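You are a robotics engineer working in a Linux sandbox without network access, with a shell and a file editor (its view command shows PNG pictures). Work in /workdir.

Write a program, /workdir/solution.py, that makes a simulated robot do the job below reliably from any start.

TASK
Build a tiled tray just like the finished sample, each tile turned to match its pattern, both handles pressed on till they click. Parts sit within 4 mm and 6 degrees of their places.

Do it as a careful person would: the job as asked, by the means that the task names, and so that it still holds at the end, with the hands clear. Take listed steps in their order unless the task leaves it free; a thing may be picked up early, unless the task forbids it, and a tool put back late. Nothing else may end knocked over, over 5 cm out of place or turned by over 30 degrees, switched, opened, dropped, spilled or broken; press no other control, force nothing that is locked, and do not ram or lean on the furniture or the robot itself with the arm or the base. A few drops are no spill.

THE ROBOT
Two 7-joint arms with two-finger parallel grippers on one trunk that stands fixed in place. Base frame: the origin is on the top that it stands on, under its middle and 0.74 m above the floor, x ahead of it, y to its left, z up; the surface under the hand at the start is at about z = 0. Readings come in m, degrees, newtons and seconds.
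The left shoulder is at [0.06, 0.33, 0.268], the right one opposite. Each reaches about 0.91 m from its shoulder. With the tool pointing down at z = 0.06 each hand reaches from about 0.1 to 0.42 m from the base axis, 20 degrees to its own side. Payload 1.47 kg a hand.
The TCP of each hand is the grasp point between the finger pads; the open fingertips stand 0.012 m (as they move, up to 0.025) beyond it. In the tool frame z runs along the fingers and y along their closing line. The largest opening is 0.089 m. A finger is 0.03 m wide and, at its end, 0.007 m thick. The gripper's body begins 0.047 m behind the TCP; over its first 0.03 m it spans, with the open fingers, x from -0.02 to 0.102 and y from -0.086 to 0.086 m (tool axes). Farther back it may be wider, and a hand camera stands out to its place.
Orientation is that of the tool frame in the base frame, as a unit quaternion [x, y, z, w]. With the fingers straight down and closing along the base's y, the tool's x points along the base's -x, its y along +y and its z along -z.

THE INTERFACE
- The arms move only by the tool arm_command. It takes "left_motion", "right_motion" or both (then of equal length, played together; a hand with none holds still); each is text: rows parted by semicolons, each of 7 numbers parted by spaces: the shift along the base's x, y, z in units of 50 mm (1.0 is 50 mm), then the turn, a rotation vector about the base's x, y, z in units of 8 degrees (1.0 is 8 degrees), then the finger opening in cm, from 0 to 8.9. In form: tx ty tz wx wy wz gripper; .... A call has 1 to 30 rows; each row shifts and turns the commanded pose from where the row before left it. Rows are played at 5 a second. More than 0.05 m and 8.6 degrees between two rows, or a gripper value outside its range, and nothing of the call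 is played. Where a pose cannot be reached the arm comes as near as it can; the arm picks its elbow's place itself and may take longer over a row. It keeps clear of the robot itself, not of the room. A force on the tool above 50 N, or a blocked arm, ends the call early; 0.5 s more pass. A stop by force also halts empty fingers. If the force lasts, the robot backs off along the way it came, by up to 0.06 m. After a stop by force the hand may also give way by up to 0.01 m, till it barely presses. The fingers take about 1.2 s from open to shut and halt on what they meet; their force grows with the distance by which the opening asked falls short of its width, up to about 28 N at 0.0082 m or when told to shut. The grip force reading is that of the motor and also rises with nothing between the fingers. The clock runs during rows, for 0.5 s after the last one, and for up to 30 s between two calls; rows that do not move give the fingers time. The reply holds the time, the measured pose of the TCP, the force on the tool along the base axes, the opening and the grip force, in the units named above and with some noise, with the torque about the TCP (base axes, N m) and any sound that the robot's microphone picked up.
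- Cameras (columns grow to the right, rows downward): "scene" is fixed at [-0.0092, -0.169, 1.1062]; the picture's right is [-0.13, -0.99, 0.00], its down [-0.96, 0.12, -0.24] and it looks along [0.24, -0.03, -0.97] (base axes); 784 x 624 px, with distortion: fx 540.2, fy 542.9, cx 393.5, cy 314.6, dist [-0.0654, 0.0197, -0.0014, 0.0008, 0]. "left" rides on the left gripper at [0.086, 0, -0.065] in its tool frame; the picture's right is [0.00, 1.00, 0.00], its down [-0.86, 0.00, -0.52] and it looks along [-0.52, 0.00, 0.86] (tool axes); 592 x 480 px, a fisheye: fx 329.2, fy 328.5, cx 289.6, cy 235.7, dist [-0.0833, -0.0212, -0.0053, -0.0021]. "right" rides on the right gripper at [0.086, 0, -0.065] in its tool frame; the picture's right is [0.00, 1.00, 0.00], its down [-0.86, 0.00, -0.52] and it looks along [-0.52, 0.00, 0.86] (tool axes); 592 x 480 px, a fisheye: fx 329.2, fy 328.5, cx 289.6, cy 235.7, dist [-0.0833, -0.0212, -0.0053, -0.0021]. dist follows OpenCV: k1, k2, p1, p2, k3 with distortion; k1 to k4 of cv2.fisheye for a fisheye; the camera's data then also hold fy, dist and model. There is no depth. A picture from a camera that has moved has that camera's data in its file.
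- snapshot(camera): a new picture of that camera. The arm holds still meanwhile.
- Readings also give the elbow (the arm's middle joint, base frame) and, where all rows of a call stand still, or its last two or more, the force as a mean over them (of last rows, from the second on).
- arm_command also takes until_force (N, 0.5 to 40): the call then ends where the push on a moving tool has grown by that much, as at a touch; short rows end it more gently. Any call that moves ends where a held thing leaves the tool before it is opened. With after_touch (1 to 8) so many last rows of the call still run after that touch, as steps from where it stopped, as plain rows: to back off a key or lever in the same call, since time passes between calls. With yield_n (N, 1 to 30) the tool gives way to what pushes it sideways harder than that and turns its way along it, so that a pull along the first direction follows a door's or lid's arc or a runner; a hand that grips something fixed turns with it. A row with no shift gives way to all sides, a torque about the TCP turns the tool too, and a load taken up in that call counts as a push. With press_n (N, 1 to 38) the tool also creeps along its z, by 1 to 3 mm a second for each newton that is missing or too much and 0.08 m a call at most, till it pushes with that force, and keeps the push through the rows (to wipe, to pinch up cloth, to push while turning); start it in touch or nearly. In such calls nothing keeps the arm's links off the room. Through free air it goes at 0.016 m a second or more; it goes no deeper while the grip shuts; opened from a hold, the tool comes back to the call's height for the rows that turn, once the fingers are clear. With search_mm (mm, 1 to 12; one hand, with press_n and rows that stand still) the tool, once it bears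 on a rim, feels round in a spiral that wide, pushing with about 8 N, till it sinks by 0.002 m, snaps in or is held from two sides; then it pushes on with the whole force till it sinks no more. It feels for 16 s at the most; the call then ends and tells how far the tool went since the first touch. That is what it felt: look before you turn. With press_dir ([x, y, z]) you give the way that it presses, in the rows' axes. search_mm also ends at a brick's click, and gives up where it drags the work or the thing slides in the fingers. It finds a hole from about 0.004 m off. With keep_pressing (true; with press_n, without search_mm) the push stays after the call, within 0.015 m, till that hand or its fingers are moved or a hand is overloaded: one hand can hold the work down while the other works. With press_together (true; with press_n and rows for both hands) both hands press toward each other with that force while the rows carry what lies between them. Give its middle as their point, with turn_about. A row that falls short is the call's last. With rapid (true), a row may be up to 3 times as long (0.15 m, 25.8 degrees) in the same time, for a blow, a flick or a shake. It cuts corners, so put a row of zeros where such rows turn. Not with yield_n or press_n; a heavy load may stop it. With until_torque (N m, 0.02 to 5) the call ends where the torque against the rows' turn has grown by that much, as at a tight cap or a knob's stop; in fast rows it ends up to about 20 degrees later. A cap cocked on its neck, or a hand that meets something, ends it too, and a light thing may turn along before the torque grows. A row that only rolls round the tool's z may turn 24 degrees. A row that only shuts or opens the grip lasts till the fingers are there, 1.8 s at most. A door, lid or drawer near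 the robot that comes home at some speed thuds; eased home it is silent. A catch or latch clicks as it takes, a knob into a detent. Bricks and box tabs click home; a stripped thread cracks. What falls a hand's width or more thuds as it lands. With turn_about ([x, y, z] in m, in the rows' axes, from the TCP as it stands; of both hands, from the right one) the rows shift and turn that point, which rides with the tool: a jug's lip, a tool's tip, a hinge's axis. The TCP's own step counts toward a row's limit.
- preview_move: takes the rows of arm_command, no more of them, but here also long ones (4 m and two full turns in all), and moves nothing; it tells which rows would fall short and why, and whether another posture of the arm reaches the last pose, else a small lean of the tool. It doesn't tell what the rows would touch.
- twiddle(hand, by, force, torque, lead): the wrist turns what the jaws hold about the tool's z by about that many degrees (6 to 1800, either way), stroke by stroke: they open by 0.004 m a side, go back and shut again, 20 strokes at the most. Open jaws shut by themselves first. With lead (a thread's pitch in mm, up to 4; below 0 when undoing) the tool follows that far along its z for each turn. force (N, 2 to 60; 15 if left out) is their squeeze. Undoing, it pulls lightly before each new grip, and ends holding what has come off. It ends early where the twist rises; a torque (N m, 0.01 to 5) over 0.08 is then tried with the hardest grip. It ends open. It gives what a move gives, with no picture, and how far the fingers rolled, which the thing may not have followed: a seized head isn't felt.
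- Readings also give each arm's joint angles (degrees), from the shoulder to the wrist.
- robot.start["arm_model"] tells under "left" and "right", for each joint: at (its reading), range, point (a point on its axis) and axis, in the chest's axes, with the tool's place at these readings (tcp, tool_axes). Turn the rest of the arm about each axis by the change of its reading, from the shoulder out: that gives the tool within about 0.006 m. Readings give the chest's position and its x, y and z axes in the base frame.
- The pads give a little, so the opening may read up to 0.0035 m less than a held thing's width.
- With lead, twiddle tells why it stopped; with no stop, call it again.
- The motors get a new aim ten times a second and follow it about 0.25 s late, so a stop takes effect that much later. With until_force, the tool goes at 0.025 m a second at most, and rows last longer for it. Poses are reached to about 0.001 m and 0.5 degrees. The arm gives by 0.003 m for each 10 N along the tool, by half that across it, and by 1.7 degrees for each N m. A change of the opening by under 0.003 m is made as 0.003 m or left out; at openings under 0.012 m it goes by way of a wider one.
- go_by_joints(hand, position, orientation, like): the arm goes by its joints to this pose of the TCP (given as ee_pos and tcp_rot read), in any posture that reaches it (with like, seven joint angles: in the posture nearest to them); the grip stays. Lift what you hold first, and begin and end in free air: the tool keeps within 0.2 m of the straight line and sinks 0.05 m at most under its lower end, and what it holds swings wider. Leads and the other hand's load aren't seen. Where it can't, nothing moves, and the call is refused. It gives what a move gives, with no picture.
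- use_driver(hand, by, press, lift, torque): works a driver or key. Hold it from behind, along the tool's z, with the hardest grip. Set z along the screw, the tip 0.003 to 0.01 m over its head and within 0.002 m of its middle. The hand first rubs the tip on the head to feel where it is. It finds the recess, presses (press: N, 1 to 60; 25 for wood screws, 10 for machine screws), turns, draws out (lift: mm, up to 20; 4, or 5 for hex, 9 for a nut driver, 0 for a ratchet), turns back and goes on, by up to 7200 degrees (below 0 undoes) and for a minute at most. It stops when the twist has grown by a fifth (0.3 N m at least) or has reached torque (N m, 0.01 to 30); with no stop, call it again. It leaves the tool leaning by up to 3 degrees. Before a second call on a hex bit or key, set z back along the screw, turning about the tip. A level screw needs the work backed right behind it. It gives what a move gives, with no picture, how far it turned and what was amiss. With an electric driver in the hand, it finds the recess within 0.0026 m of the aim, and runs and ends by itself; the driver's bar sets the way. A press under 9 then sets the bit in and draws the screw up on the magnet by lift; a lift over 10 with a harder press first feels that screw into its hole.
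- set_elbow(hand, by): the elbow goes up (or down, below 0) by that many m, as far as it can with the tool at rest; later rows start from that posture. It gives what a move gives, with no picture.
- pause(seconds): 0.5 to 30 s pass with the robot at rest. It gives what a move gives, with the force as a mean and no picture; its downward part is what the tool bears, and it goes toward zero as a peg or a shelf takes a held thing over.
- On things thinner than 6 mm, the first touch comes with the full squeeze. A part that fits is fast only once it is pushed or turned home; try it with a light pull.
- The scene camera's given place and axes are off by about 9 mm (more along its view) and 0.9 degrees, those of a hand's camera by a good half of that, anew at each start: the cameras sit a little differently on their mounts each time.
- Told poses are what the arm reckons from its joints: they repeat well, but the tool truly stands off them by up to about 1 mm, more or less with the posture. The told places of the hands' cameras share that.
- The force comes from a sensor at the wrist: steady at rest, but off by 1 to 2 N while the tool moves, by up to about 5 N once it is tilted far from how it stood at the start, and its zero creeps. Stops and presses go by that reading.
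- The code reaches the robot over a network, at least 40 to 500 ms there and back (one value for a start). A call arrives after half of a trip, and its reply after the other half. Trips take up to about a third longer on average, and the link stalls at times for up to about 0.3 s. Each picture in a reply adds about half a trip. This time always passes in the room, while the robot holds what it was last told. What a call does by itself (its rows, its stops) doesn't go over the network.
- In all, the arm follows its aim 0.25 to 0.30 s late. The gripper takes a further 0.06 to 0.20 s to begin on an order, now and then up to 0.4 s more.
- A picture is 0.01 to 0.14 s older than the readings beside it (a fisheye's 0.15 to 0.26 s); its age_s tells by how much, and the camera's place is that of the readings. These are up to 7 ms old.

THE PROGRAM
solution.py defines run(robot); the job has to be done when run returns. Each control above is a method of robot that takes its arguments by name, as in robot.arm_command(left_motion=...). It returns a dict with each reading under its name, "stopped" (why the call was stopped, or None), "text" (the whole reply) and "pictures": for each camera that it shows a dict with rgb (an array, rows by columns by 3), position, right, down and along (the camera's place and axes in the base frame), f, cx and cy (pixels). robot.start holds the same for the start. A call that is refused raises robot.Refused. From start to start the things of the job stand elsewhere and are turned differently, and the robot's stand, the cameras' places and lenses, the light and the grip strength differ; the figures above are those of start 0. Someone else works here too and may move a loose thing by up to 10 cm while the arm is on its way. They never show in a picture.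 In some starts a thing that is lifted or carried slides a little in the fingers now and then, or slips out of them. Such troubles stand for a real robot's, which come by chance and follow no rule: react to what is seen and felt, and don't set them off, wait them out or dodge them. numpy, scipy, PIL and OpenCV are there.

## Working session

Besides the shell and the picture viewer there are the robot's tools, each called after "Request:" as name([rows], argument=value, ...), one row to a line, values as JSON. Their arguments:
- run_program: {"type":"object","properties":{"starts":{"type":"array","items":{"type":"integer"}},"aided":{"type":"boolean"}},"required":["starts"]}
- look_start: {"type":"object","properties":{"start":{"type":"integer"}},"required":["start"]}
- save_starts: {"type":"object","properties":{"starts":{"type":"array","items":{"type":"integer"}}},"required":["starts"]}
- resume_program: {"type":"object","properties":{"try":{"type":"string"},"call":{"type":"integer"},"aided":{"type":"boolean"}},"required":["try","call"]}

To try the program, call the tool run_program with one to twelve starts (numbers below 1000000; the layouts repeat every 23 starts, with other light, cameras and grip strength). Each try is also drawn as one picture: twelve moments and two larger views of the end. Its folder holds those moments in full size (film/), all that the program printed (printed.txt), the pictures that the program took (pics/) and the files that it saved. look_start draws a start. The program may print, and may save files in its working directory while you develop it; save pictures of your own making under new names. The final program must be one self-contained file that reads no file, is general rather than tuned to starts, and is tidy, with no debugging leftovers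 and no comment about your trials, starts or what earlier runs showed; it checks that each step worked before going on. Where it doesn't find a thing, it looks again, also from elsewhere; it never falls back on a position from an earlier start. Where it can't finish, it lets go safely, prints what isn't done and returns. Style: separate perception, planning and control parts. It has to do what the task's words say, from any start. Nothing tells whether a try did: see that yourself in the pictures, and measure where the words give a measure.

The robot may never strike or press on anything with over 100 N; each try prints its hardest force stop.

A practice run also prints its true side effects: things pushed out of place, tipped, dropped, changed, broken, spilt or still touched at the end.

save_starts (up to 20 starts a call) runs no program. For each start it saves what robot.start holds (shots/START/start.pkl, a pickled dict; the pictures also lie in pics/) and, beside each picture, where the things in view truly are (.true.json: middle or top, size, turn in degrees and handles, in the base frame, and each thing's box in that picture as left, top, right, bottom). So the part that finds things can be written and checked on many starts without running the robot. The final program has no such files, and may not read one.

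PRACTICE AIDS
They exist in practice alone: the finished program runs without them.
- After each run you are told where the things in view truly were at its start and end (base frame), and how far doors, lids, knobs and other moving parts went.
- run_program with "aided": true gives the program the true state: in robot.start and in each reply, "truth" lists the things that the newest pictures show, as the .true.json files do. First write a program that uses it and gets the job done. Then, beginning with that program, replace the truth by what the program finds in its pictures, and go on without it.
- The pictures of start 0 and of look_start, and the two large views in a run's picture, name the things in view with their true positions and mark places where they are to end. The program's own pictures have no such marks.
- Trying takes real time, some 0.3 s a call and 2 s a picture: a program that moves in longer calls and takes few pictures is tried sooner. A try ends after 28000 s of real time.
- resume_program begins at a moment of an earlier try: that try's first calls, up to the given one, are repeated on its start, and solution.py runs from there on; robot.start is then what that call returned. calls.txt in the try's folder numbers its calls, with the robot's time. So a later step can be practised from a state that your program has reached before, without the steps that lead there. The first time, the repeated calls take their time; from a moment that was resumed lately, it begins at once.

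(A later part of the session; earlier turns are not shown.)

```bash
cd /workdir; sed -n 281,530p src/h_build.py
```

```text
        borne_up = end == 1 and hand.nodding_torque - torque < -0.16
        return hole, hole[2] < -4.3 * MM and not borne_up

    def find_pin(self, hand, pins, search, end):
        """Dips one end of the held part at the likeliest place, again and again, till it sinks over its pin."""
        over, dipped = np.array([[(3.5, 12), (-6, 2.5)], [(-5, 2.5), (-7, -7)]])[end] * MM
        way_back = []
        for _ in range(16):
            offset = search.likeliest(end)
            hand.move(*way_back, pins.tool(offset, over), step=4 * MM)
            if norm((hand.tool - pins.tool(offset, over))[:2, 3]) > 0.8 * MM:
                hand.move(pins.tool(offset, over))
            hole, sank = self.dip(hand, pins, pins.tool(offset, dipped), end)
            if hole[2] < 2 * MM:
                search.note(hole[:2], end, sank)
            if sank:
                return
            way_back = [pins.tool(offset, over)]
            pins.pivot(end, (0.3, 0.6)[end] * min(hole[2] + 0.6 * MM, MM))
        raise Trouble(f"the {hand.held.kind.name} does not find its pin")

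    def slip_on_pins(self, hand, place):
        """Lowers a rail or a handle over two pins: first the end under the camera, then the other, then both."""
        pins, search = Pins(self.cell.tray.bottom.pose @ place, hand.held), PinSearch(hand.held.kind, self.chance)
        self.touch_pins(hand, pins)
        for end in (0, 1):
            self.find_pin(hand, pins, search, end)
        middle, left = search.middle(), pins.length - 9 * MM
        if hand.held.kind is SHORT_RAIL:    # its tongues have to pass the long rails' shoulders
            middle[1:] += 0.4 * MM * np.sign(place[0, 3] * self.cell.tray.bottom.pose[:3, 0] @ pins.top[:3, 1])
        for x, y in spiral(10) * 0.4 * MM:
            seat = pins.tool(middle + (x, y, y), (-pins.length, -pins.length))
            hand.move(raised(seat, min(left + 2 * MM, pins.length - 5 * MM)), step=2 * MM)
            left = hand.feel(seat, 1.5 * MM, 2.5)
            if left < 3.5 * MM:
                return
        raise Trouble(f"the {hand.held.kind.name} does not go down on its pins")

    # ---- pushing tiles

    def measure_tiles(self):
        """Looks down on the tray and fits each tile in it."""
        cell, hand, views, unseen = self.cell, self.cell.right, [], self.cell.tray.tiles
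        cell.use(hand)
        hand.open_to(WIDE_OPEN)
        while unseen and len(views) < 4:
            views.append(cell.look_at(hand, cell.tray.bottom.pose[:3, 3], 0.21, views))
            cell.follow_tray(hand, views[-1])
            fits = {slot: fit_part(views[-1:], slot.part, flat_doubt(4, 3), cell.scenery()) for slot in unseen}
            unseen = [slot for slot, (tile, match) in fits.items() if match < GOOD_TILE_MATCH or not slot.holds(cell.tray.local(tile))]
            for slot in set(fits) - set(unseen):
                slot.part.pose = fits[slot][0].pose
        if unseen:
            raise Trouble("a tile in the tray is not where it was")

    def push(self, start, ends):
        """Lowers the shut fingers into the tray and pushes with their backs toward some points, given in its frame.

        Gives where the fingers got to.
        """
        cell, tray = self.cell, self.cell.tray
        across = angle_about(Z, Y, np.append(np.subtract(ends[0], start), 0))

        def poses(yaw):
            first, *rest = (tray.bottom.pose @ tool_pose((*point, 2 * MM + fingertip(0)), yaw) for point in (start, *ends))
            return [over_the_tray(tray, raised(first, LIFT)), raised(first, LIFT), first, *rest, raised(rest[-1], LIFT)]

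        for hand in (cell.right, cell.left):
            reach = self.plan(hand, [Reach(poses(yaw), yaw=yaw) for yaw in (across, across + np.pi)], 0)
            if reach:
                break
        else:
            raise Trouble("a tile that has to be pushed cannot be reached")
        cell.use(hand)
        hand.open_to(0)
        cell.travel_to(hand, reach.posture)
        cell.follow_tray(hand)
        first, *goals = poses(reach.yaw)[2:-1]
        self.come_down(hand, first)
        for goal in goals:
            hand.feel(goal, 3 * MM, 5)
        reached, clear = apply(inverse(tray.bottom.pose), hand.tool[:3, 3]), blend(hand.aim, first, 0.3)
        hand.move(clear, raised(clear, LIFT))
        return reached

    def widen_gap(self, slot):
        """Pushes the tiles on both sides of a slot of the middle row up to their rails."""
        tray, x = self.cell.tray, slot.start[0, 3]
        self.push((x, 0), [(x, side * (ROW_PITCH - 0.023 - FINGER_THICKNESS)) for side in (1, -1)])
        for other in tray.column(slot.start)[:2]:
            local = tray.local(other.part)
            other.part.pose = tray.bottom.pose @ shift(y=other.place[1, 3] - local[1, 3]) @ local

    def push_row(self, row, outward):
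        """Pushes the end of a row inward."""
        tray, y = self.cell.tray, row[0].place[1, 3]
        start, end = ((outward * (x + FINGER_THICKNESS), y) for x in (tray.row_end(row, outward) + 5 * MM, ROW_END))
        front = outward * self.push(start, [end])[0] - FINGER_THICKNESS - 0.025
        for slot in sorted(row, key=lambda slot: -outward * slot.place[0, 3]):
            ahead = min(front - outward * tray.local(slot.part)[0, 3], 0)
            slot.part.pose = tray.bottom.pose @ shift(outward * ahead) @ tray.local(slot.part)
            front = outward * tray.local(slot.part)[0, 3] - 0.05

    def make_room(self, rail):
        """Pushes the rows of tiles out of a short rail's place."""
        tray, outward = self.cell.tray, np.sign(rail.place[0, 3])
        for _ in range(4):
            self.measure_tiles()
            rows = [row for row in tray.rows if tray.row_end(row, outward) > ROW_END + 1.8 * MM]
            if not rows:
                return
            for row in rows:
                self.push_row(row, outward)
        raise Trouble("the rows of tiles do not close up")

    # ---- pressing a handle on

    def press_handle(self, slot):
        """Presses on a handle with the shut fingers till it clicks: on its middle, harder each time, then toward its ends."""
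        cell, hand = self.cell, self.cell.right

        def home(along, yaw):
            return cell.tray.bottom.pose @ slot.place @ tool_pose((along, 0, 5 * MM + fingertip(0)), yaw)

        cell.use(hand)
        hand.open_to(0)
        above = {yaw: raised(home(0, yaw), 0.03) for yaw in (np.pi / 2, -np.pi / 2)}
        reach = self.plan(hand, [Reach([over_the_tray(cell.tray, tool), tool, home(0, yaw)], yaw=yaw) for yaw, tool in above.items()], 0)
        if reach is None:
            raise Trouble("a handle cannot be reached for pressing")
        cell.travel_to(hand, reach.posture)
        cell.follow_tray(hand)
        hand.move(above[reach.yaw])
        hand.heard_click()
        self.pressed.append(slot)
        for along, force in HANDLE_PRESSES:
            seat = home(along, reach.yaw)
            hand.move(raised(seat, 0.01), step=8 * MM)
            hand.play([raised(seat, -0.022)], 1.5 * MM, **({"until_force": force} if force else {}))
            self.clicked += [slot] if hand.heard_click() else []
            hand.rise(0.01)
            if slot in self.clicked and along == 0:
                break
        hand.move(above[reach.yaw])
        if slot not in self.clicked:
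            raise Trouble("a handle does not click on")

    # ---- the whole job

    def advance(self):
        """Does the next thing that the tray needs. Tells whether there was one."""
        cell, tray = self.cell, self.cell.tray
        empty = [slot for slot in tray.slots if slot.part is None]
        if not empty:
            unpressed = [slot for slot in tray.handles if slot not in self.clicked and self.pressed.count(slot) < 3]
            self.press_handle(min(unpressed, key=self.pressed.count)) if unpressed else self.measure_tiles()
            return bool(unpressed)
        rails = sorted((slot for slot in tray.long_rails if slot.part is None), key=lambda slot: cramping(
            apply(tray.bottom.pose @ slot.place, np.outer((-0.03, 0.03), X)), cell.fixtures))
        roomier = len(rails) < 2 and self.failed_slides < 3 and roomier_place(tray.bottom, cell.fixtures, cell.rack, cell.loose)
        strays = [part for part in cell.loose if in_the_way([tray.bottom.pose], part, 0.002 if roomier or rails else 0.024)]
        if strays:
            self.shift_aside(strays)
        elif roomier:
            goal, blockers = roomier
            way = [Part(BOARD, blend(tray.bottom.pose, goal, share)) for share in (0.25, 0.5, 0.75, 1)]
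            self.shift_aside(blockers, way) if blockers else self.slide_tray(goal)
        elif rails:
            self.fill(rails[0])
        else:
            if empty[0] in tray.short_rails:
                self.make_room(empty[0])
            elif empty[0] in tray.rows[2] and (tray.gap_for(empty[0]) < 51.3 * MM or self.setbacks > 1):
                self.widen_gap(empty[0])
            self.fill(empty[0])
        return True

    def free_hand(self, hand):
        """Lifts a hand off whatever it is at, and sets down what it holds."""
        if hand.tool[2, 3] < 0.085 or (hand.tool[2, 3] < 0.13 and tool_tilt(hand.tool) < 30 * DEG):
            if not hand.held:
                hand.open_to(min(hand.width + 0.004, WIDE_OPEN))
            hand.rise(max(0.09 - hand.tool[2, 3], 0.015))
        if hand.held:
            self.set_down(hand, hand)

    def recover(self):
        """Frees the hands and finds out how things stand."""
        for hand in self.cell.hands:
            self.free_hand(hand)
        if self.cell.tray is None:
            self.cell.find_rack()
        missing = self.cell.survey()
        if missing:
            on_top = [part for part in self.cell.loose if part.kind in TILES and part.pose[2, 3] > TILE_ON_RACK + 3 * MM]
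            if on_top:      # it may hide another
                self.shift_aside(on_top)
            raise Trouble("could not find: " + ", ".join(missing))

    def build(self):
        """Works on till the tray is done, or till there have been too many steps or setbacks."""
        unsure = True
        for _ in range(MAX_STEPS):
            try:
                if unsure:
                    self.recover()
                    unsure = False
                if not self.advance():
                    return
            except Exception as trouble:
                print("Setback:", trouble)
                unsure, self.setbacks = True, self.setbacks + 1
                if self.setbacks >= MAX_SETBACKS:
                    return

    def withdraw(self):
        """Leaves both hands empty and up out of the way."""
        for hand in self.cell.hands:
            for _ in range(3):
                try:
                    self.free_hand(hand)
                    self.cell.travel_to(hand, self.cell.parking_of(hand))
                    break
                except Trouble as trouble:
                    print("Setback:", trouble)

    def shortcomings(self):
        tray = self.cell.tray
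        if tray is None:
            return ["the tray's bottom was not found, so nothing is built"]
        found = [f"a {slot.kind.name} is not mounted" for slot in tray.slots if not slot.part]
        found += ["a handle has not clicked on" for slot in tray.handles if slot.part and slot not in self.clicked]
        for slot in tray.tiles:
            distance, angle = gap_between(tray.local(slot.part), slot.place) if slot.part else (0, 0)
            if distance > 4 * MM or angle > 6 * DEG:
                found.append(f"a {slot.kind.name} is {distance / MM:.0f} mm and {angle / DEG:.0f} degrees off its place")
        return found


def run(robot):
    builder = Builder(Cell(robot))
    builder.build()
    builder.withdraw()
    print("\n".join(f"Not done: {text}" for text in builder.shortcomings()) or "The tray is finished.")
```

```bash
cd /workdir; cat src/c_see.py src/c_shape.py
```

```text
# ======================================================================================
# Perception: pictures, tiles and the cameras' mounts
# ======================================================================================

NOMINAL_MOUNT = shift(.08625, 0, -.0647) @ turn(Y, -31.13 * DEG) @ turn(Z, 90 * DEG)
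TILE_GRID = grid(np.arange(100) - 49.5, np.arange(100) - 49.5) * 0.5 * MM
BRIGHTNESS_AND_HUE = np.float32([[.33, .33, .33], [.7, -.7, 0], [.4, .4, -.8]]).T


class Camera:
    """What is learnt of a hand's camera: how it sits on the tool, and the colour in which it shows the bench."""

    def __init__(self):
        self.mount = NOMINAL_MOUNT
        self.white = np.ones(3, np.float32)
        self.calibrated = False


class View:
    """A picture of a hand's fisheye camera, with the pose of the tool when it was taken."""

    def __init__(self, picture, camera, position, opening):
        self.picture, self.camera, self.focal = picture, camera, picture["f"]
        self.rgb = picture["rgb"].astype(np.float32) / 255
        axes = Rotation.from_matrix(np.array([picture["right"], picture["down"], picture["along"]]).T).as_matrix()
        self.tool = shift(*position)
        self.tool[:3, :3] = axes @ NOMINAL_MOUNT[:3, :3].T
        self.gripper = Part(gripper_kind(opening), self.tool)

    @property
    def eye(self):
        return (self.tool @ self.camera.mount)[:3, 3]

    def project(self, points, mount=None):
        local = apply(inverse(self.tool @ (self.camera.mount if mount is None else mount)), points)
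        radius = norm(local[..., :2]) + 1e-12
        angle = np.minimum(np.arctan2(radius, local[..., 2]), 1.2)
        scale = angle * np.polyval([*self.picture["dist"][::-1], 1], angle ** 2) / radius
        lens = self.picture
        return local[..., :2] * scale[..., None] * (lens["f"], lens["fy"]) + (lens["cx"], lens["cy"])

    def colours_at(self, pixels):
        """Colours at a 2-D array of pixels, relative to the bench's colour."""
        rgb = cv2.remap(self.rgb, np.float32(pixels), None, cv2.INTER_LINEAR, borderMode=cv2.BORDER_REPLICATE)
        return rgb / self.camera.white

    def colours(self, points):
        return self.colours_at(self.project(points))

    def sees(self, points, others=()):
        """Whether points lie in the picture, hidden neither by the gripper nor by other parts."""
        pixels = self.project(points)
        height, width = self.rgb.shape[:2]
        seen = ((pixels > 4) & (pixels < (width - 5, height - 5))).all(-1)
        seen &= norm(pixels - (self.picture["cx"], self.picture["cy"])) < 0.87 * self.focal
        for part in (self.gripper, *others):
            if seen.any():
                seen[seen] = ~hidden_by(part, self.eye, points[seen])
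        return seen


def hidden_by(part, eye, points):
    eye, points = apply(inverse(part.pose), eye), apply(inverse(part.pose), points)
    low, high = np.minimum(points.min(0), eye), np.maximum(points.max(0), eye)
    hidden = np.zeros(len(points), bool)
    for solid in part.kind.solids:
        if (solid.corners.min(0) < high).all() and (solid.corners.max(0) > low).all():
            hidden |= solid.hides(eye, points)
    return hidden


class Doubt:
    """How far a pose may be off: standard deviations along and about the axes of a frame."""

    def __init__(self, shifts_mm, turns_degrees, frame=None):
        self.spread = np.r_[np.array(shifts_mm) * MM, np.array(turns_degrees) * DEG]
        self.frame = frame

    def frame_for(self, part):
        return flat_pose(*part.pose[:3, 3], yaw_of(part.pose)) if self.frame is None else self.frame

    def motions(self, frame, points):
        """How points move for each of the six unknowns, taken in standard deviations: [n, 6, 3]."""
        axes = frame[:3, :3].T
        turns = np.cross(axes, (points - frame[:3, 3])[:, None])
        return np.concatenate([np.broadcast_to(axes, turns.shape), turns], 1) * self.spread[:, None]

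    def change(self, frame, unknowns):
        step = unknowns * self.spread
        return frame @ pose(step[:3], step[3:]) @ inverse(frame)


def flat_doubt(shift_mm, turn_degrees):
    """For a thing that lies level at a known height."""
    return Doubt((shift_mm, shift_mm, 0.4), (0.1, 0.1, turn_degrees))


def tile_evidence(view, tile, doubt, frame, blur, others):
    """Normal equations for the move that fits a tile's pattern to a picture, and how well it matches; None if hidden.

    Glare and shadows change the pattern's contrast from spot to spot, so only fine detail is compared, and locally.
    """
    points = apply(tile.pose, TILE_GRID)
    seen = np.kron(view.sees(points[2::4, 2::4], others), np.ones((4, 4), np.uint8))
    seen = np.float32(cv2.erode(seen, np.ones((5, 5)), borderValue=0, iterations=2)[::2, ::2, None])
    if seen.mean() < 0.35 or (view.eye - tile.pose[:3, 3]) @ tile.pose[:3, 2] < 0:
        return None
    spread = np.hypot(0.9 * norm(view.eye - tile.pose[:3, 3]) / view.focal / (0.5 * MM), blur)
    face = cv2.GaussianBlur(tile.kind.face, (0, 0), spread, borderType=cv2.BORDER_REPLICATE)
    shown = cv2.GaussianBlur(view.colours(points), (0, 0), blur, borderType=cv2.BORDER_REPLICATE)

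    def around(values, reach):
        sums = cv2.GaussianBlur(np.float32(np.dstack([values * seen, seen])), (0, 0), reach, borderType=cv2.BORDER_CONSTANT)
        return sums[..., :-1] / (sums[..., -1:] + 1e-6)

    def detail(values):
        return (values - around(values, 1 + 0.8 * spread)) * seen

    def product(a, b):
        return around(dot(a, b)[..., None], 3 + spread)

    expected, shown = detail(face[::2, ::2]), detail(shown[::2, ::2])
    tint = np.linalg.lstsq(expected.reshape(-1, 3), shown.reshape(-1, 3), rcond=None)[0]
    tinted = expected @ tint
    contrast = np.maximum(product(tinted, shown) / (product(tinted, tinted) + 1e-6), 0.05)
    rest = shown - contrast * tinted
    noise = product(rest, rest)
    slopes = np.stack([g[::2, ::2] @ tint * contrast for g in np.gradient(face, 0.5 * MM, axis=(0, 1))], 2)
    points = points[::2, ::2].reshape(-1, 3)
    motions, sight = doubt.motions(frame, points) @ tile.pose[:3, :3], (points - view.eye) @ tile.pose[:3, :3]
    slides = motions[..., :2] - motions[..., 2:] * (sight[:, :2] / sight[:, 2:])[:, None]
    effects = np.moveaxis(detail(-(slides @ slopes.reshape(-1, 2, 3)).reshape(50, 50, 18)).reshape(50, 50, 6, 3), 2, 0)
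    weighted = (effects / (25 * noise + 2 * noise.mean() + 1e-6)).reshape(6, -1)
    expected, shown = expected @ BRIGHTNESS_AND_HUE, shown @ BRIGHTNESS_AND_HUE
    energy = product(expected, expected) * seen
    likeness = product(shown, expected) / np.sqrt((product(shown, shown) + 1e-5) * (energy + 1e-6))
    return weighted @ effects.reshape(6, -1).T, weighted @ rest.ravel(), np.average(likeness, weights=energy)


def fit_tile(views, tile, doubt, others=()):
    """Moves a tile till its pattern matches the nearest pictures of it. Gives the tile and how well it matches."""
    frame, moved, unknowns, middle = doubt.frame_for(tile), tile, np.zeros(6), tile.pose[:3, 3]
    views = sorted(views, key=lambda view: norm(view.eye - middle) + (not view.sees(middle[None], others)[0]))[:4]
    for blur in (6, 4, 2.5, 1.5, 1.2, 1.2):
        evidence = list(filter(None, (tile_evidence(view, moved, doubt, frame, blur, others) for view in views)))
        if not evidence:
            return tile, 0.0
        firmness, pulls, matches = zip(*evidence)
        unknowns += np.linalg.solve(sum(firmness) + np.eye(6), sum(pulls) - unknowns)
        moved = Part(tile.kind, doubt.change(frame, unknowns) @ tile.pose)
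    return moved, max(matches)


def tile_guesses(view, centre, reach):
    """Tiles whose pattern roughly shows within reach of a point, at that point's height; the likeliest first."""
    step = 2.5 * MM
    count = int((reach + 0.03) / step)
    fine = (np.arange(-2 * count, 2 * count) + 0.5) * step / 2
    faces = [(kind, quarter, np.ascontiguousarray(np.rot90(cv2.resize(kind.face[5:-5, 5:-5], (18, 18),
              interpolation=cv2.INTER_AREA), quarter))) for kind in TILES for quarter in range(4)]
    guesses = []
    for yaw in np.arange(0, 90, 11.25) * DEG:
        frame = flat_pose(*centre, yaw)
        plane = view.colours(apply(frame, grid(fine, fine)))
        plane = cv2.resize(plane, None, fx=0.5, fy=0.5, interpolation=cv2.INTER_AREA)
        scores = np.array([cv2.matchTemplate(plane, face, cv2.TM_CCOEFF_NORMED) for _, _, face in faces])
        best = scores.max(0)
        for i, j in np.argwhere((best > 0.45) & (best == cv2.dilate(best, np.ones((9, 9))))):
            kind, quarter, _ = faces[scores[:, i, j].argmax()]
            place = frame @ flat_pose((i + 9 - count) * step, (j + 9 - count) * step, 0, quarter * np.pi / 2)
            if norm(place[:3, 3] - centre) < reach:
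                guesses.append((best[i, j], Part(kind, place)))
    return apart([tile for _, tile in sorted(guesses, key=lambda guess: -guess[0])], 0.015)


def apart(parts, distance):
    """The parts that keep a distance from all kept before them."""
    kept = []
    for part in parts:
        if all(norm(part.pose[:2, 3] - other.pose[:2, 3]) > distance for other in kept):
            kept.append(part)
    return kept


GOOD_TILE_MATCH = 0.75


def find_tiles(view, centre, reach):
    """The tiles that lie level within reach of a point, at that point's height."""
    fits = [fit_tile([view], guess, flat_doubt(5, 10)) for guess in tile_guesses(view, centre, reach)]
    return apart([tile for tile, match in sorted(fits, key=lambda fit: -fit[1]) if match > GOOD_TILE_MATCH], 0.04)


def calibrate(camera, views, centre):
    """Finds the mount for which the tiles about a point lie in the same places in all views. Tells whether it is sure."""
    sightings = []
    for view in views:
        sightings += [(view, tile) for tile in find_tiles(view, centre, 0.2)]
    for _ in range(2):
        if len(sightings) < 12:
            return False
        tiles = apart([tile for _, tile in sightings], 0.04)
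        places = np.array([tile.pose[:3, 3] for tile in tiles])
        owners = [norm(places - tile.pose[:3, 3]).argmin() for _, tile in sightings]
        pixels = [view.project(tile.pose[:3, 3]) for view, tile in sightings]

        def mount_of(unknowns):
            return NOMINAL_MOUNT @ pose(unknowns[:3], unknowns[3:6])

        def misses(unknowns):
            mount = mount_of(unknowns)
            points = np.c_[unknowns[7:].reshape(-1, 2), np.full(len(tiles), TILE_ON_RACK + unknowns[6])]
            seen = {view: view.project(points, mount) for view in views}
            errors = [seen[view][owner] - pixel for (view, _), owner, pixel in zip(sightings, owners, pixels)]
            return np.r_[np.ravel(errors), unknowns[:7] / np.array([.02, .02, .02, .04, .04, .04, .001])]

        found = least_squares(misses, np.r_[np.zeros(7), places[:, :2].ravel()], x_scale=MM, loss="soft_l1", f_scale=0.4)
        camera.mount = mount_of(found.x)
        errors = norm(found.fun[:-7].reshape(-1, 2))
        places[:, :2], places[:, 2] = found.x[7:].reshape(-1, 2), TILE_ON_RACK
        fits = [(view, *fit_tile([view], Part(tile.kind, flat_pose(*places[owner], yaw_of(tile.pose))), flat_doubt(2, 3)))
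                for (view, tile), owner, error in zip(sightings, owners, errors) if error < 3]
        sightings = [(view, tile) for view, tile, match in fits if match > GOOD_TILE_MATCH]
    turn_doubt = 0.5 * np.sqrt(np.diag(np.linalg.pinv(found.jac.T @ found.jac))[3:6].max())
    return len(sightings) >= 12 and np.median(errors) < 0.8 and turn_doubt < 0.1 * DEG


def bench_colour(views):
    """The commonest bright colour of the bench's top."""
    samples = []
    for view in views:
        points = grid(np.arange(0.1, 0.72, 0.01), view.eye[1] + np.arange(-0.3, 0.3, 0.01))
        samples.append((view.colours(points) * view.camera.white)[view.sees(points)])
    samples = np.vstack(samples)
    return np.median(samples[samples.sum(1) > np.quantile(samples.sum(1), 0.45)], axis=0)


# ======================================================================================
# Perception: wooden parts and handles, by their outlines
# ======================================================================================

def colour_level(colour, rgb):
    """Rises by about 1 from the bench into a part of that colour, and is above 0 only within one."""
    redness = np.log((rgb[..., 0] + 0.03) / (rgb[..., 1] + 0.03))
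    if colour == "black":
        return np.minimum(np.log(0.36 / (rgb.max(-1) + 0.03)) / 0.6, (0.45 - redness) / 0.12)
    return np.minimum((redness - (0.3 if colour == "dark wood" else 0.12)) / 0.16, 2.2)


def outline_points(view, part, fellows, others):
    """Points on a part's outline that a view shows against something unlike it; its fellows move with it.

    Gives them with their outward normals, with whether the bare bench shows beside them, and with whether
    it would show on both sides if the part and its fellows were not there.
    """
    eye = apply(inverse(part.pose), view.eye)
    edges, normals = (np.concatenate(found) for found in zip(*(solid.outline(eye) for solid in part.kind.plain)))
    spans = norm(unit(edges[:, 0] - eye) - unit(edges[:, 1] - eye)) * view.focal
    counts = np.ceil((spans - 2.5) / 6).astype(int)
    shares = np.array([(step + 0.5) / count for count in counts for step in range(count)])[:, None]
    edges, normals = np.repeat(edges, counts, 0), np.repeat(normals, counts, 0) @ part.pose[:3, :3].T
    points = apply(part.pose, edges[:, 0] + shares * (edges[:, 1] - edges[:, 0]))
    beside, within = (points + normals * pixels * norm(points - view.eye)[:, None] / view.focal for pixels in (2.5, -3))
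    ground, under = (view.eye + (spots - view.eye) * (view.eye[2] + 3 * MM) / np.maximum(view.eye[2] - spots[:, 2:], 0.01)
                     for spots in (beside, within))
    rest = [other for other in fellows + others if other is not part]
    keep = view.sees(beside, rest) & view.sees(ground, [part] + [o for o in rest if o.kind.colour == part.kind.colour])
    on_bench = view.sees(ground[keep], rest)
    return points[keep], normals[keep], on_bench, on_bench & view.sees(under[keep], others)


class Profiles:
    """The pictures across the expected outlines of some parts, from inside to outside.

    Offsets count in pixels, or in strides of a given length where the pixels are finer.
    """

    def __init__(self, views, parts, others, doubt, frame, reach, stride):
        self.offsets = np.arange(-2 * reach - 9, 2 * reach + 10) / 2
        outlines = [(view, part, *outline_points(view, part, parts, others)) for view in views for part in parts]
        rows = [self._sample(*outline, doubt, frame, stride) for outline in outlines if len(outline[2])]
        self.count = sum(len(row[0]) for row in rows)
        if rows:
            self.effects, self.steps, self.slopes, self.noise, self.weights = (np.concatenate(column) for column in zip(*rows))

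    def _sample(self, view, part, points, normals, on_bench, telling, doubt, frame, stride):
        pixels = view.project(points)
        along = unit(view.project(points + 0.1 * MM * np.cross(normals, unit(points - view.eye))) - pixels)
        across = along[:, ::-1] * (1, -1)
        gain = dot(view.project(points + 0.1 * MM * normals) - pixels, across) / (0.1 * MM)
        strides = np.sign(gain) * np.maximum(abs(gain) * stride, 1)
        across, gain = across * strides[:, None], gain / strides
        lines = pixels[:, None] + self.offsets[:, None] * across[:, None]
        rgb = np.mean([view.colours_at(lines + aside * along[:, None]) for aside in (-1.2, 0, 1.2)], 0)
        level = colour_level(part.kind.colour, rgb)
        if part.kind in RAILS:      # with a sheen on it, dark wood is as pale as light wood
            level[on_bench] = colour_level("light wood", rgb)[on_bench]
        inside, outside = np.roll(level, 4, 1), np.roll(level, -4, 1)
        steps = np.clip(inside - outside, 0, 1) * np.clip(1 + 2 * np.maximum(inside, np.roll(level, 9, 1)), 0, 1)
        steps[:, :9] = steps[:, -4:] = 0
        effects = dot(doubt.motions(frame, points), normals[:, None]) * gain[:, None]
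        noise = np.where(normals[:, 2] < -0.05, 2.0, 0.5)   # an edge that faces downward borders on its own shadow
        return effects, steps, norm(np.gradient(rgb ** 2.2, axis=1)), noise, np.where(telling, 1, 0.15)

    def search(self, unknowns, scale):
        """The change of the unknowns, among random ones, that puts most of the outline on a step in colour."""
        tries = np.random.default_rng(0).normal(size=(2500, 6)) * scale * np.linspace(0, 1.6, 2500)[:, None] ** 0.5
        blur = 0.5 + 0.15 * scale * np.sqrt(np.mean(np.sum(self.effects ** 2, 1)))
        steps = cv2.GaussianBlur(self.steps * np.clip(self.slopes / 0.1, 0.1, 1), (0, 1), 2 * blur).ravel()
        width = len(self.offsets)
        columns = np.clip(np.round(2 * tries @ self.effects.T) + width // 2, 0, width - 1).astype(int)
        support = steps[columns + np.arange(self.count) * width] @ self.leverage().sum(1)
        return tries[np.argmax(support * (1 - 0.01 * np.sum((tries + unknowns) ** 2, 1)))]

    def leverage(self):
        """Each point's share in fixing each of the unknowns that matter."""
        squares = self.effects ** 2
        squares = squares[:, squares.max(0) > 0.15 * np.median(np.sort(squares.max(0))[-3:])] * self.weights[:, None]
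        return squares / squares.sum(0)

    def refine(self, unknowns):
        """The change of the unknowns that puts the outline on the sharpest edges nearby."""
        evidence = self.slopes * self.steps * np.exp(-(self.offsets / 3) ** 2)
        rows, peak = np.arange(self.count), np.clip(evidence.argmax(1), 1, len(self.offsets) - 2)
        before, top, after = (self.slopes[rows, peak + k] for k in (-1, 0, 1))
        found = self.offsets[peak] + np.clip((after - before) / (4 * np.maximum(2 * top - before - after, 1e-6)), -.4, .4)
        trust, change = self.weights * self.steps[rows, peak] * np.minimum(top / 0.06, 1) / self.noise ** 2 / 4, np.zeros(6)
        for scale in (4, 2, 1, 1):
            weights = trust / (1 + ((found - self.effects @ change) / (scale * self.noise)) ** 2)
            weighted = self.effects.T * weights
            change = np.linalg.solve(weighted @ self.effects + np.eye(6), weighted @ found - unknowns)
        return change

    def match(self):
        """The share of the outline that lies on a step in colour, for the unknown that is worst supported."""
        hits = self.steps[:, abs(self.offsets) <= 1].max(1)
        return (hits @ self.leverage()).min()


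def fit_outlines(views, parts, doubt, others=()):
    """Moves some parts as one till their outlines match the pictures. Gives the change and how well they match."""
    frame, coarse = doubt.frame_for(parts[0]), 0.7 * MM
    others = [other for other in others if other not in parts]

    def fit(searches):
        unknowns = np.zeros(6)
        for scale, stride in [(scale, coarse) for scale in searches] + [(0, coarse), (0, 0), (0, 0), (None, coarse)]:
            change = doubt.change(frame, unknowns)
            moved = [Part(part.kind, change @ part.pose) for part in parts]
            profiles = Profiles(views, moved, others, doubt, frame, int(50 * (scale or 0)) + 3, stride)
            if profiles.count < 15:
                return np.eye(4), 0.0
            if scale is None:
                return change, profiles.match()
            unknowns += profiles.search(unknowns, scale) if scale else profiles.refine(unknowns)

    near = fit(())
    if near[1] > 0.88:
        return near
    far = fit((1, 0.7, 0.25))
    return far if far[1] > near[1] + 0.03 else near


def footprint_guesses(views, model, area, others, count):
    """Where a resting part's footprint stands out in its colour, within an area of the bench; the likeliest first."""
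    step, half = 3 * MM, 52
    points = grid(*(np.arange(low - half * step, high + half * step, step) for low, high in area.T), model.pose[2, 3])
    shown, seen = 0, 0.2
    for view in views:
        ground = (view.eye + (points - view.eye) * view.eye[2] / (view.eye[2] - model.pose[2, 3]))[..., :2]
        sees = cv2.resize(np.float32(view.sees(points[1::3, 1::3], others)), points.shape[1::-1])
        sees *= ((ground > area[0]) & (ground < area[1])).all(-1)
        shown = shown + sees * np.clip(0.3 + colour_level(model.kind.colour, view.colours(points)), 0, 1)
        seen = seen + sees
    shown = np.float32(shown / seen)
    models, scores = [Part(model.kind, turn(Z, yaw) @ model.pose) for yaw in np.arange(0, 360, 4) * DEG], []
    for turned in models:
        inside = np.zeros((2 * half + 1, 2 * half + 1), np.float32)
        for solid in turned.kind.plain:
            hull = cv2.convexHull(np.int32((apply(turned.pose, solid.corners)[:, 1::-1] / step + half) * 16))
            cv2.fillConvexPoly(inside, hull, 1, shift=4)
        inside = cv2.erode(inside, np.ones((2, 2)))
        around = cv2.dilate(inside, np.ones((9, 9))) - cv2.dilate(inside, np.ones((5, 5)))
        scores.append(cv2.matchTemplate(shown, inside / inside.sum() - around / around.sum(), cv2.TM_CCORR))
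    scores, points = np.array(scores), points[half:-half, half:-half]
    best = scores.max(0)
    peaks = np.argwhere((best > 0.2) & (best == cv2.dilate(best, np.ones((7, 7)))))
    return apart([Part(model.kind, shift(*points[i, j, :2]) @ models[scores[:, i, j].argmax()].pose)
                  for i, j in sorted(peaks, key=lambda peak: -best[tuple(peak)])[:20 * count]], 0.015)[:count]


# ======================================================================================
# Perception: any loose part
# ======================================================================================

ANY_LIE = Doubt((3, 3, 3), (4, 2.5, 2))


def rolls_of(kind):
    """The turns about its length in which a part can rest, the usual ones first."""
    return np.array((0, 95, -95) if kind is HANDLE else (0, 90, -90, 180) if kind in RAILS else (0,)) * DEG


def good_match(kind):
    return {"glaze": GOOD_TILE_MATCH, "black": 0.6}.get(kind.colour, 0.7)


def fit_part(views, part, doubt, others):
    """Moves a part till it matches the pictures. Gives a new part and how well it matches."""
    others = [other for other in others if other is not part]
    if part.kind in TILES:
        return fit_tile(views, part, doubt, others)
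    change, match = fit_outlines(views, [part], doubt, others)
    return Part(part.kind, change @ part.pose), match


def levels_under(part, others):
    """The heights of the level tops that a part may rest on."""
    tops = [(other, apply(other.pose, other.kind.plain[0].corners)[:, 2].max())
            for other in others if other.kind in (RACK, BOARD, *TILES)]
    return [0.0] + [top for other, top in tops if box_gaps(np.append(part.pose[:2, 3], top), *boxes_of([other])).min() < 0.015]


def meet(part, others):
    """Whether a part would take up room that others have. The fixtures' bounds are too rough to count."""
    others = [other for other in others if other.kind is not FIXTURES]
    cores = [apply(part.pose @ solid.frame, list(itertools.product(
        *(np.linspace(3 * MM - half, half - 3 * MM, int(half / 0.007) + 2) for half in solid.half)))) for solid in part.kind.plain]
    return bool(others) and box_gaps(np.vstack(cores), *boxes_of(others, pins=False)).min() < 0


def fit_loose(views, part, others):
    """Fits a part in any lie, but takes it to rest flat where that suits the pictures as well."""
    others = [other for other in others if other is not part]
    free, match = fit_part(views, part, ANY_LIE, others)
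    level = flat_pose(*free.pose[:3, 3], yaw_of(free.pose))
    flat = min((Part(part.kind, level @ turn(X, roll)).resting(height)
                for roll in rolls_of(part.kind) for height in levels_under(free, others)),
               key=lambda model: np.ptp(model.corners() - free.corners(), axis=0).max()
               + gap_between(model.pose, free.pose)[0] + meet(model, others))
    if abs(flat.corners() - free.corners()).max() < 10 * MM and (part.kind not in TILES or tilt_of(free.pose) < 6 * DEG):
        flat, flat_match = fit_part(views, flat, flat_doubt(2, 1.5), others)
        if flat_match > match - 0.1:
            return flat, flat_match
    return free, match


def find_shapes(views, kind, wanted, area, others):
    """Up to so many rails, handles or bottoms. Unusual lies are tried only if some are still missing."""
    found, rolls = [], rolls_of(kind)
    usual = rolls[:2 if kind is HANDLE else 1]
    for tried, height, surety in ((usual, 0, 0.17), (rolls, 0, 0.05), (rolls, 8 * MM, 0.05), (rolls, 0.02, 0.05)):
        if len(found) == wanted:
            break
        around, models = others + found, [Part(kind, turn(X, roll)).resting(height) for roll in tried]
        fits = [fit_loose(views, guess, around) if height else fit_part(views, guess, flat_doubt(4, 2.5), around)
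                for model in models for guess in footprint_guesses(views, model, area, around, 3 * wanted + 4)]
        for part, match in sorted(fits, key=lambda fit: -fit[1]):
            if match > good_match(kind) + surety and len(found) < wanted and not meet(part, others + found):
                found.append(part)
    return found


def all_tiles(views, others):
    """The twelve tiles or as many as the pictures show, wherever they lie."""
    fits, tiles = [], []
    for view in views:
        for guess in tile_guesses(view, np.append(view.eye[:2], TILE_ON_RACK), 0.3):
            if all(norm(guess.pose[:2, 3] - tile.pose[:2, 3]) > 0.02 for tile, match in fits if match > 0.87):
                rough, match = fit_tile([view], guess, Doubt((5, 5, 4), (3, 3, 10)), others)
                fits += [fit_loose(views, rough, others)] if match > GOOD_TILE_MATCH else []
        tiles = apart([tile for tile, match in sorted(fits, key=lambda fit: -fit[1]) if match > GOOD_TILE_MATCH], 0.03)
        if len(tiles) >= 12:
            break
    return tiles


def rack_middle(tiles):
    """The y of the middle one of the rack's three slats, from the tiles on them."""
    ys = np.array([tile.pose[1, 3] for tile in tiles])
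    slats = np.round((ys - np.median(ys)) / 0.085)
    return np.median(ys - 0.085 * slats)
```

```bash
cd /workdir; ls runs | tail -15; cat tb.sh; cat trf.sh; cat t46.py; cat t53.py; cat ld.py
```

```text
018_start33
018_start42
018_start43
019_start14
019_start17
019_start25
019_start28
019_start30
019_start34
019_start35
019_start36
019_start47
019_start49
019_start55
019_start65
#!/bin/bash
# tb.sh run [lines]: lines before each trouble
grep -B${2:-4} '^>>> Setb' runs/$1/trace.txt | cut -c1-${3:-170}
tr () 
{ 
    awk "/#$2 /,/#$3 /" runs/$1/trace.txt | sed 's/ q\[[^]]*\]//; s/{.until_force.: /u/' | cut -c1-${4:-150}
}
exec(open('/workdir/ld.py').read())
ims=[]
for a in sys.argv[1:]:
    run,calls=a.split(':'); vs,_=load_run(run)
    for c in calls.split(','):
        im=np.ascontiguousarray(vs[int(c)].picture['rgb'][...,::-1]); cv2.putText(im,run[4:]+':'+c,(5,15),0,.5,(0,255,255),1); ims.append(im)
    _RC.clear()
sheet('a.jpg',ims,3 if len(ims)>4 else 2)
exec(open('/workdir/ld.py').read())
ims=[]
for run in sys.argv[1:]:
    vs,_=load_run(run); v=vs[max(vs)]
    im=np.ascontiguousarray(v.picture['rgb'][...,::-1]); cv2.putText(im,run[4:],(5,15),0,.5,(0,255,255),1); ims.append(im); _RC.clear()
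sheet('a.jpg',ims,3 if len(ims)>4 else 2)
import glob,os
os.environ.setdefault('OMP_NUM_THREADS','1'); os.environ.setdefault('OPENBLAS_NUM_THREADS','1')
for f in sorted(glob.glob('/workdir/src/[a-h]_*.py')): exec(compile(open(f).read(),f,'exec'))
import pickle,time,json,sys
np.set_printoptions(precision=2,suppress=True,linewidth=180)
def load_pic(path):
    p=json.load(open(path[:-4]+'.json')); p['rgb']=cv2.imread(path)[...,::-1].copy(); return p
def pic_view(path,cam,opening=.0888):
    p=load_pic(path); axes=Rotation.from_matrix(np.array([p['right'],p['down'],p['along']]).T).as_matrix()
    pos=np.array(p['position'])-axes@NOMINAL_MOUNT[:3,:3].T@NOMINAL_MOUNT[:3,3]
    return View(p,cam,pos,opening)
def truth(s):
    th={}
    for c in ('scene','left','right'):
        for t in json.load(open(f'/workdir/shots/{s%23}/pics/000_{c}.true.json'))['things']: th[(t['name'],tuple(t['centre']))]=t
    return list(th.values())
def overlay(view,parts,scale=2,col=(0,255,0)):
    im=cv2.resize(np.ascontiguousarray(view.picture['rgb'][...,::-1]),None,fx=scale,fy=scale,interpolation=cv2.INTER_CUBIC)
    for part in parts:
        eye=apply(inverse(part.pose),view.eye)
        for so in part.kind.solids:
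            for a,b in so.outline(eye)[0]:
                n=int(norm(a-b)/.003)+2; P=view.project(apply(part.pose,np.linspace(a,b,n)))
                for u,v in (P+.5)*scale-.5:
                    if 0<=u<im.shape[1]-1 and 0<=v<im.shape[0]-1: im[int(round(v)),int(round(u))]=col
    return im
import re
def run5_views(s,cam):
    fs=sorted(glob.glob(f'/workdir/runs/005_start{s}/pics/*_right.png'))[1:]
    lines=open(f'/workdir/runs/005_start{s}/printed.txt').read().split('\n')
    ps=[np.array(re.search(r'p\[(.*?)\]',lines[i-1]).group(1).split(),float)/1000 for i,l in enumerate(lines) if 'snap' in l and ' r p[' in lines[i-1]]
    assert len(ps)==len(fs)==16
    return [View(load_pic(f),cam,p,w) for f,p,w in zip(fs,ps,[.0888]*12+[.062,.03,.016,0])]
def survey_data(s):
    cams=pickle.load(open('/workdir/cams.pkl','rb')); cam=Camera(); cam.mount,cam.white,ry=cams[s]
    vs=run5_views(s,cam); return vs[6:12],ry,vs[12:]
def run4_views():
    cam=survey_data(0)[0][0].camera; last=None; vs=[]
    for e in pickle.load(open('/workdir/runs/004_start0/log.pkl','rb')):
        for r in e:
            if not isinstance(r,dict): continue
            if 'right_ee_pos' in r: last=r
            p=r if 'rgb' in r else (r.get('pictures') or {}).get('right')
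            if p and last: vs.append(View(p,cam,last['right_ee_pos'],last['right_gripper_width']))
    return vs
def show(part): return '%-11s %s yaw %7.2f tilt %5.1f'%(part.kind.name,part.pose[:3,3]*1000,yaw_of(part.pose)/DEG,tilt_of(part.pose)/DEG)
def sheet(name,ims,cols=3):
    ims=list(ims)
    while len(ims)%cols: ims.append(ims[0]*0)
    cv2.imwrite('/workdir/view/'+name,np.vstack([np.hstack(ims[i:i+cols]) for i in range(0,len(ims),cols)]),[1,93])
import re
def run_views(d):
    """call number -> view, with the calibrated camera"""
    log=pickle.load(open(d+'/log.pkl','rb')); cams={'left':Camera(),'right':Camera()}; vs={}; last=None
    tr=open(d+'/trace.txt').read(); files=[f for f in sorted(glob.glob(d+'/pics/*.png'),key=lambda f:int(os.path.basename(f).split('_')[0])) if '/000_' not in f]
    for m in re.finditer(r'snap \d+\n\s+calibrate <calibrate True \[(.*?)\] \[(.*?)\]',tr):
        n=int(re.findall(r'#(\d+) snap',tr[:m.start()+8])[-1]); side=log[n][1]['camera']
        cams[side].mount=NOMINAL_MOUNT@pose(*(np.array(g.split(),float)/1000 for g in m.groups()))
    for i,(name,kw,r) in enumerate(log):
        if isinstance(r,str): continue
        if 'right_ee_pos' in r: last=r
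        if name=='snapshot':
            c=kw['camera']; vs[i]=View(load_pic(files.pop(0)),cams[c],last[c+'_ee_pos'],last[c+'_gripper_width'])
    for c in cams.values():
        mine=[v for v in vs.values() if v.camera is c][:7]
        if mine: c.white=bench_colour(mine)
    return vs
KINDS={k.name:k for k in (*TILES,*RAILS,HANDLE,BOARD,RACK,FIXTURES,PEDESTALS)}
def unpk(l): return [Part(KINDS[n],p) for n,p in l]
_RC={}
def load_run(name):
    if name not in _RC:
        d='/workdir/runs/'+name; vs=run_views(d); fits,cams=pickle.load(open(d+'/fits.pkl','rb'))
        log=pickle.load(open(d+'/log.pkl','rb'))
        for i,v in vs.items(): v.camera.mount,v.camera.white=cams[log[i][1]['camera']]
        _RC[name]=vs,fits
    return _RC[name]
class _R: pass
def cell_at(name,call,what):
    """a Cell, a hand and the views as they were at a recorded fit"""
    vs,fits=load_run(name); f=[f for n,c,f in fits if n==what and c==call][0]
    r=_R(); r.start=pickle.load(open('/workdir/shots/0/start.pkl','rb')); c=Cell(r); sc=unpk(f['scenery'])
    c.fixtures=[p for p in sc if p.kind is FIXTURES]; c.rack=[p for p in sc if p.kind is RACK][0]; c.area=BENCH_TOP+(0,c.rack.pose[1,3])
    n=0
    if f['tray']:
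        tp=unpk(f['tray']); c.tray=Tray(tp[0]); n=len(tp)
        for p in tp[1:]: min((s for s in c.tray.slots if s.kind is p.kind),key=lambda s:norm(s.start[:3,3]-c.tray.local(p)[:3,3])).part=p
    c.loose=sc[3+n:]; h=c.right
    if f.get('held'): h.held=unpk(f['held'])[0]; h.held_width=f.get('width',0)
    return c,h,[vs[i] for i in f['views']]
def show_hits(view,parts,others,doubt=None,scale=1.3):
    im=cv2.resize(np.ascontiguousarray(view.picture['rgb'][...,::-1]),None,fx=scale,fy=scale,interpolation=cv2.INTER_CUBIC)
    doubt=doubt or flat_doubt(2,1); others=[o for o in others if o not in parts]
    pr=Profiles([view],parts,others,doubt,doubt.frame_for(parts[0]),3,.0007)
    P=np.vstack([outline_points(view,p,parts,others)[0] for p in parts]); hits=pr.steps[:,abs(pr.offsets)<=1].max(1); lev=pr.leverage().max(1)
    for (u,v),h,w in zip((view.project(P)+.5)*scale-.5,hits,pr.weights): cv2.circle(im,(int(u),int(v)),1+int(w>.5),(int(255*(1-h)),int(255*h),int(255*(1-h))),-1)
    cv2.putText(im,str((hits@pr.leverage()).round(2)),(5,20),0,.6,(0,255,255),2)
    return im
```

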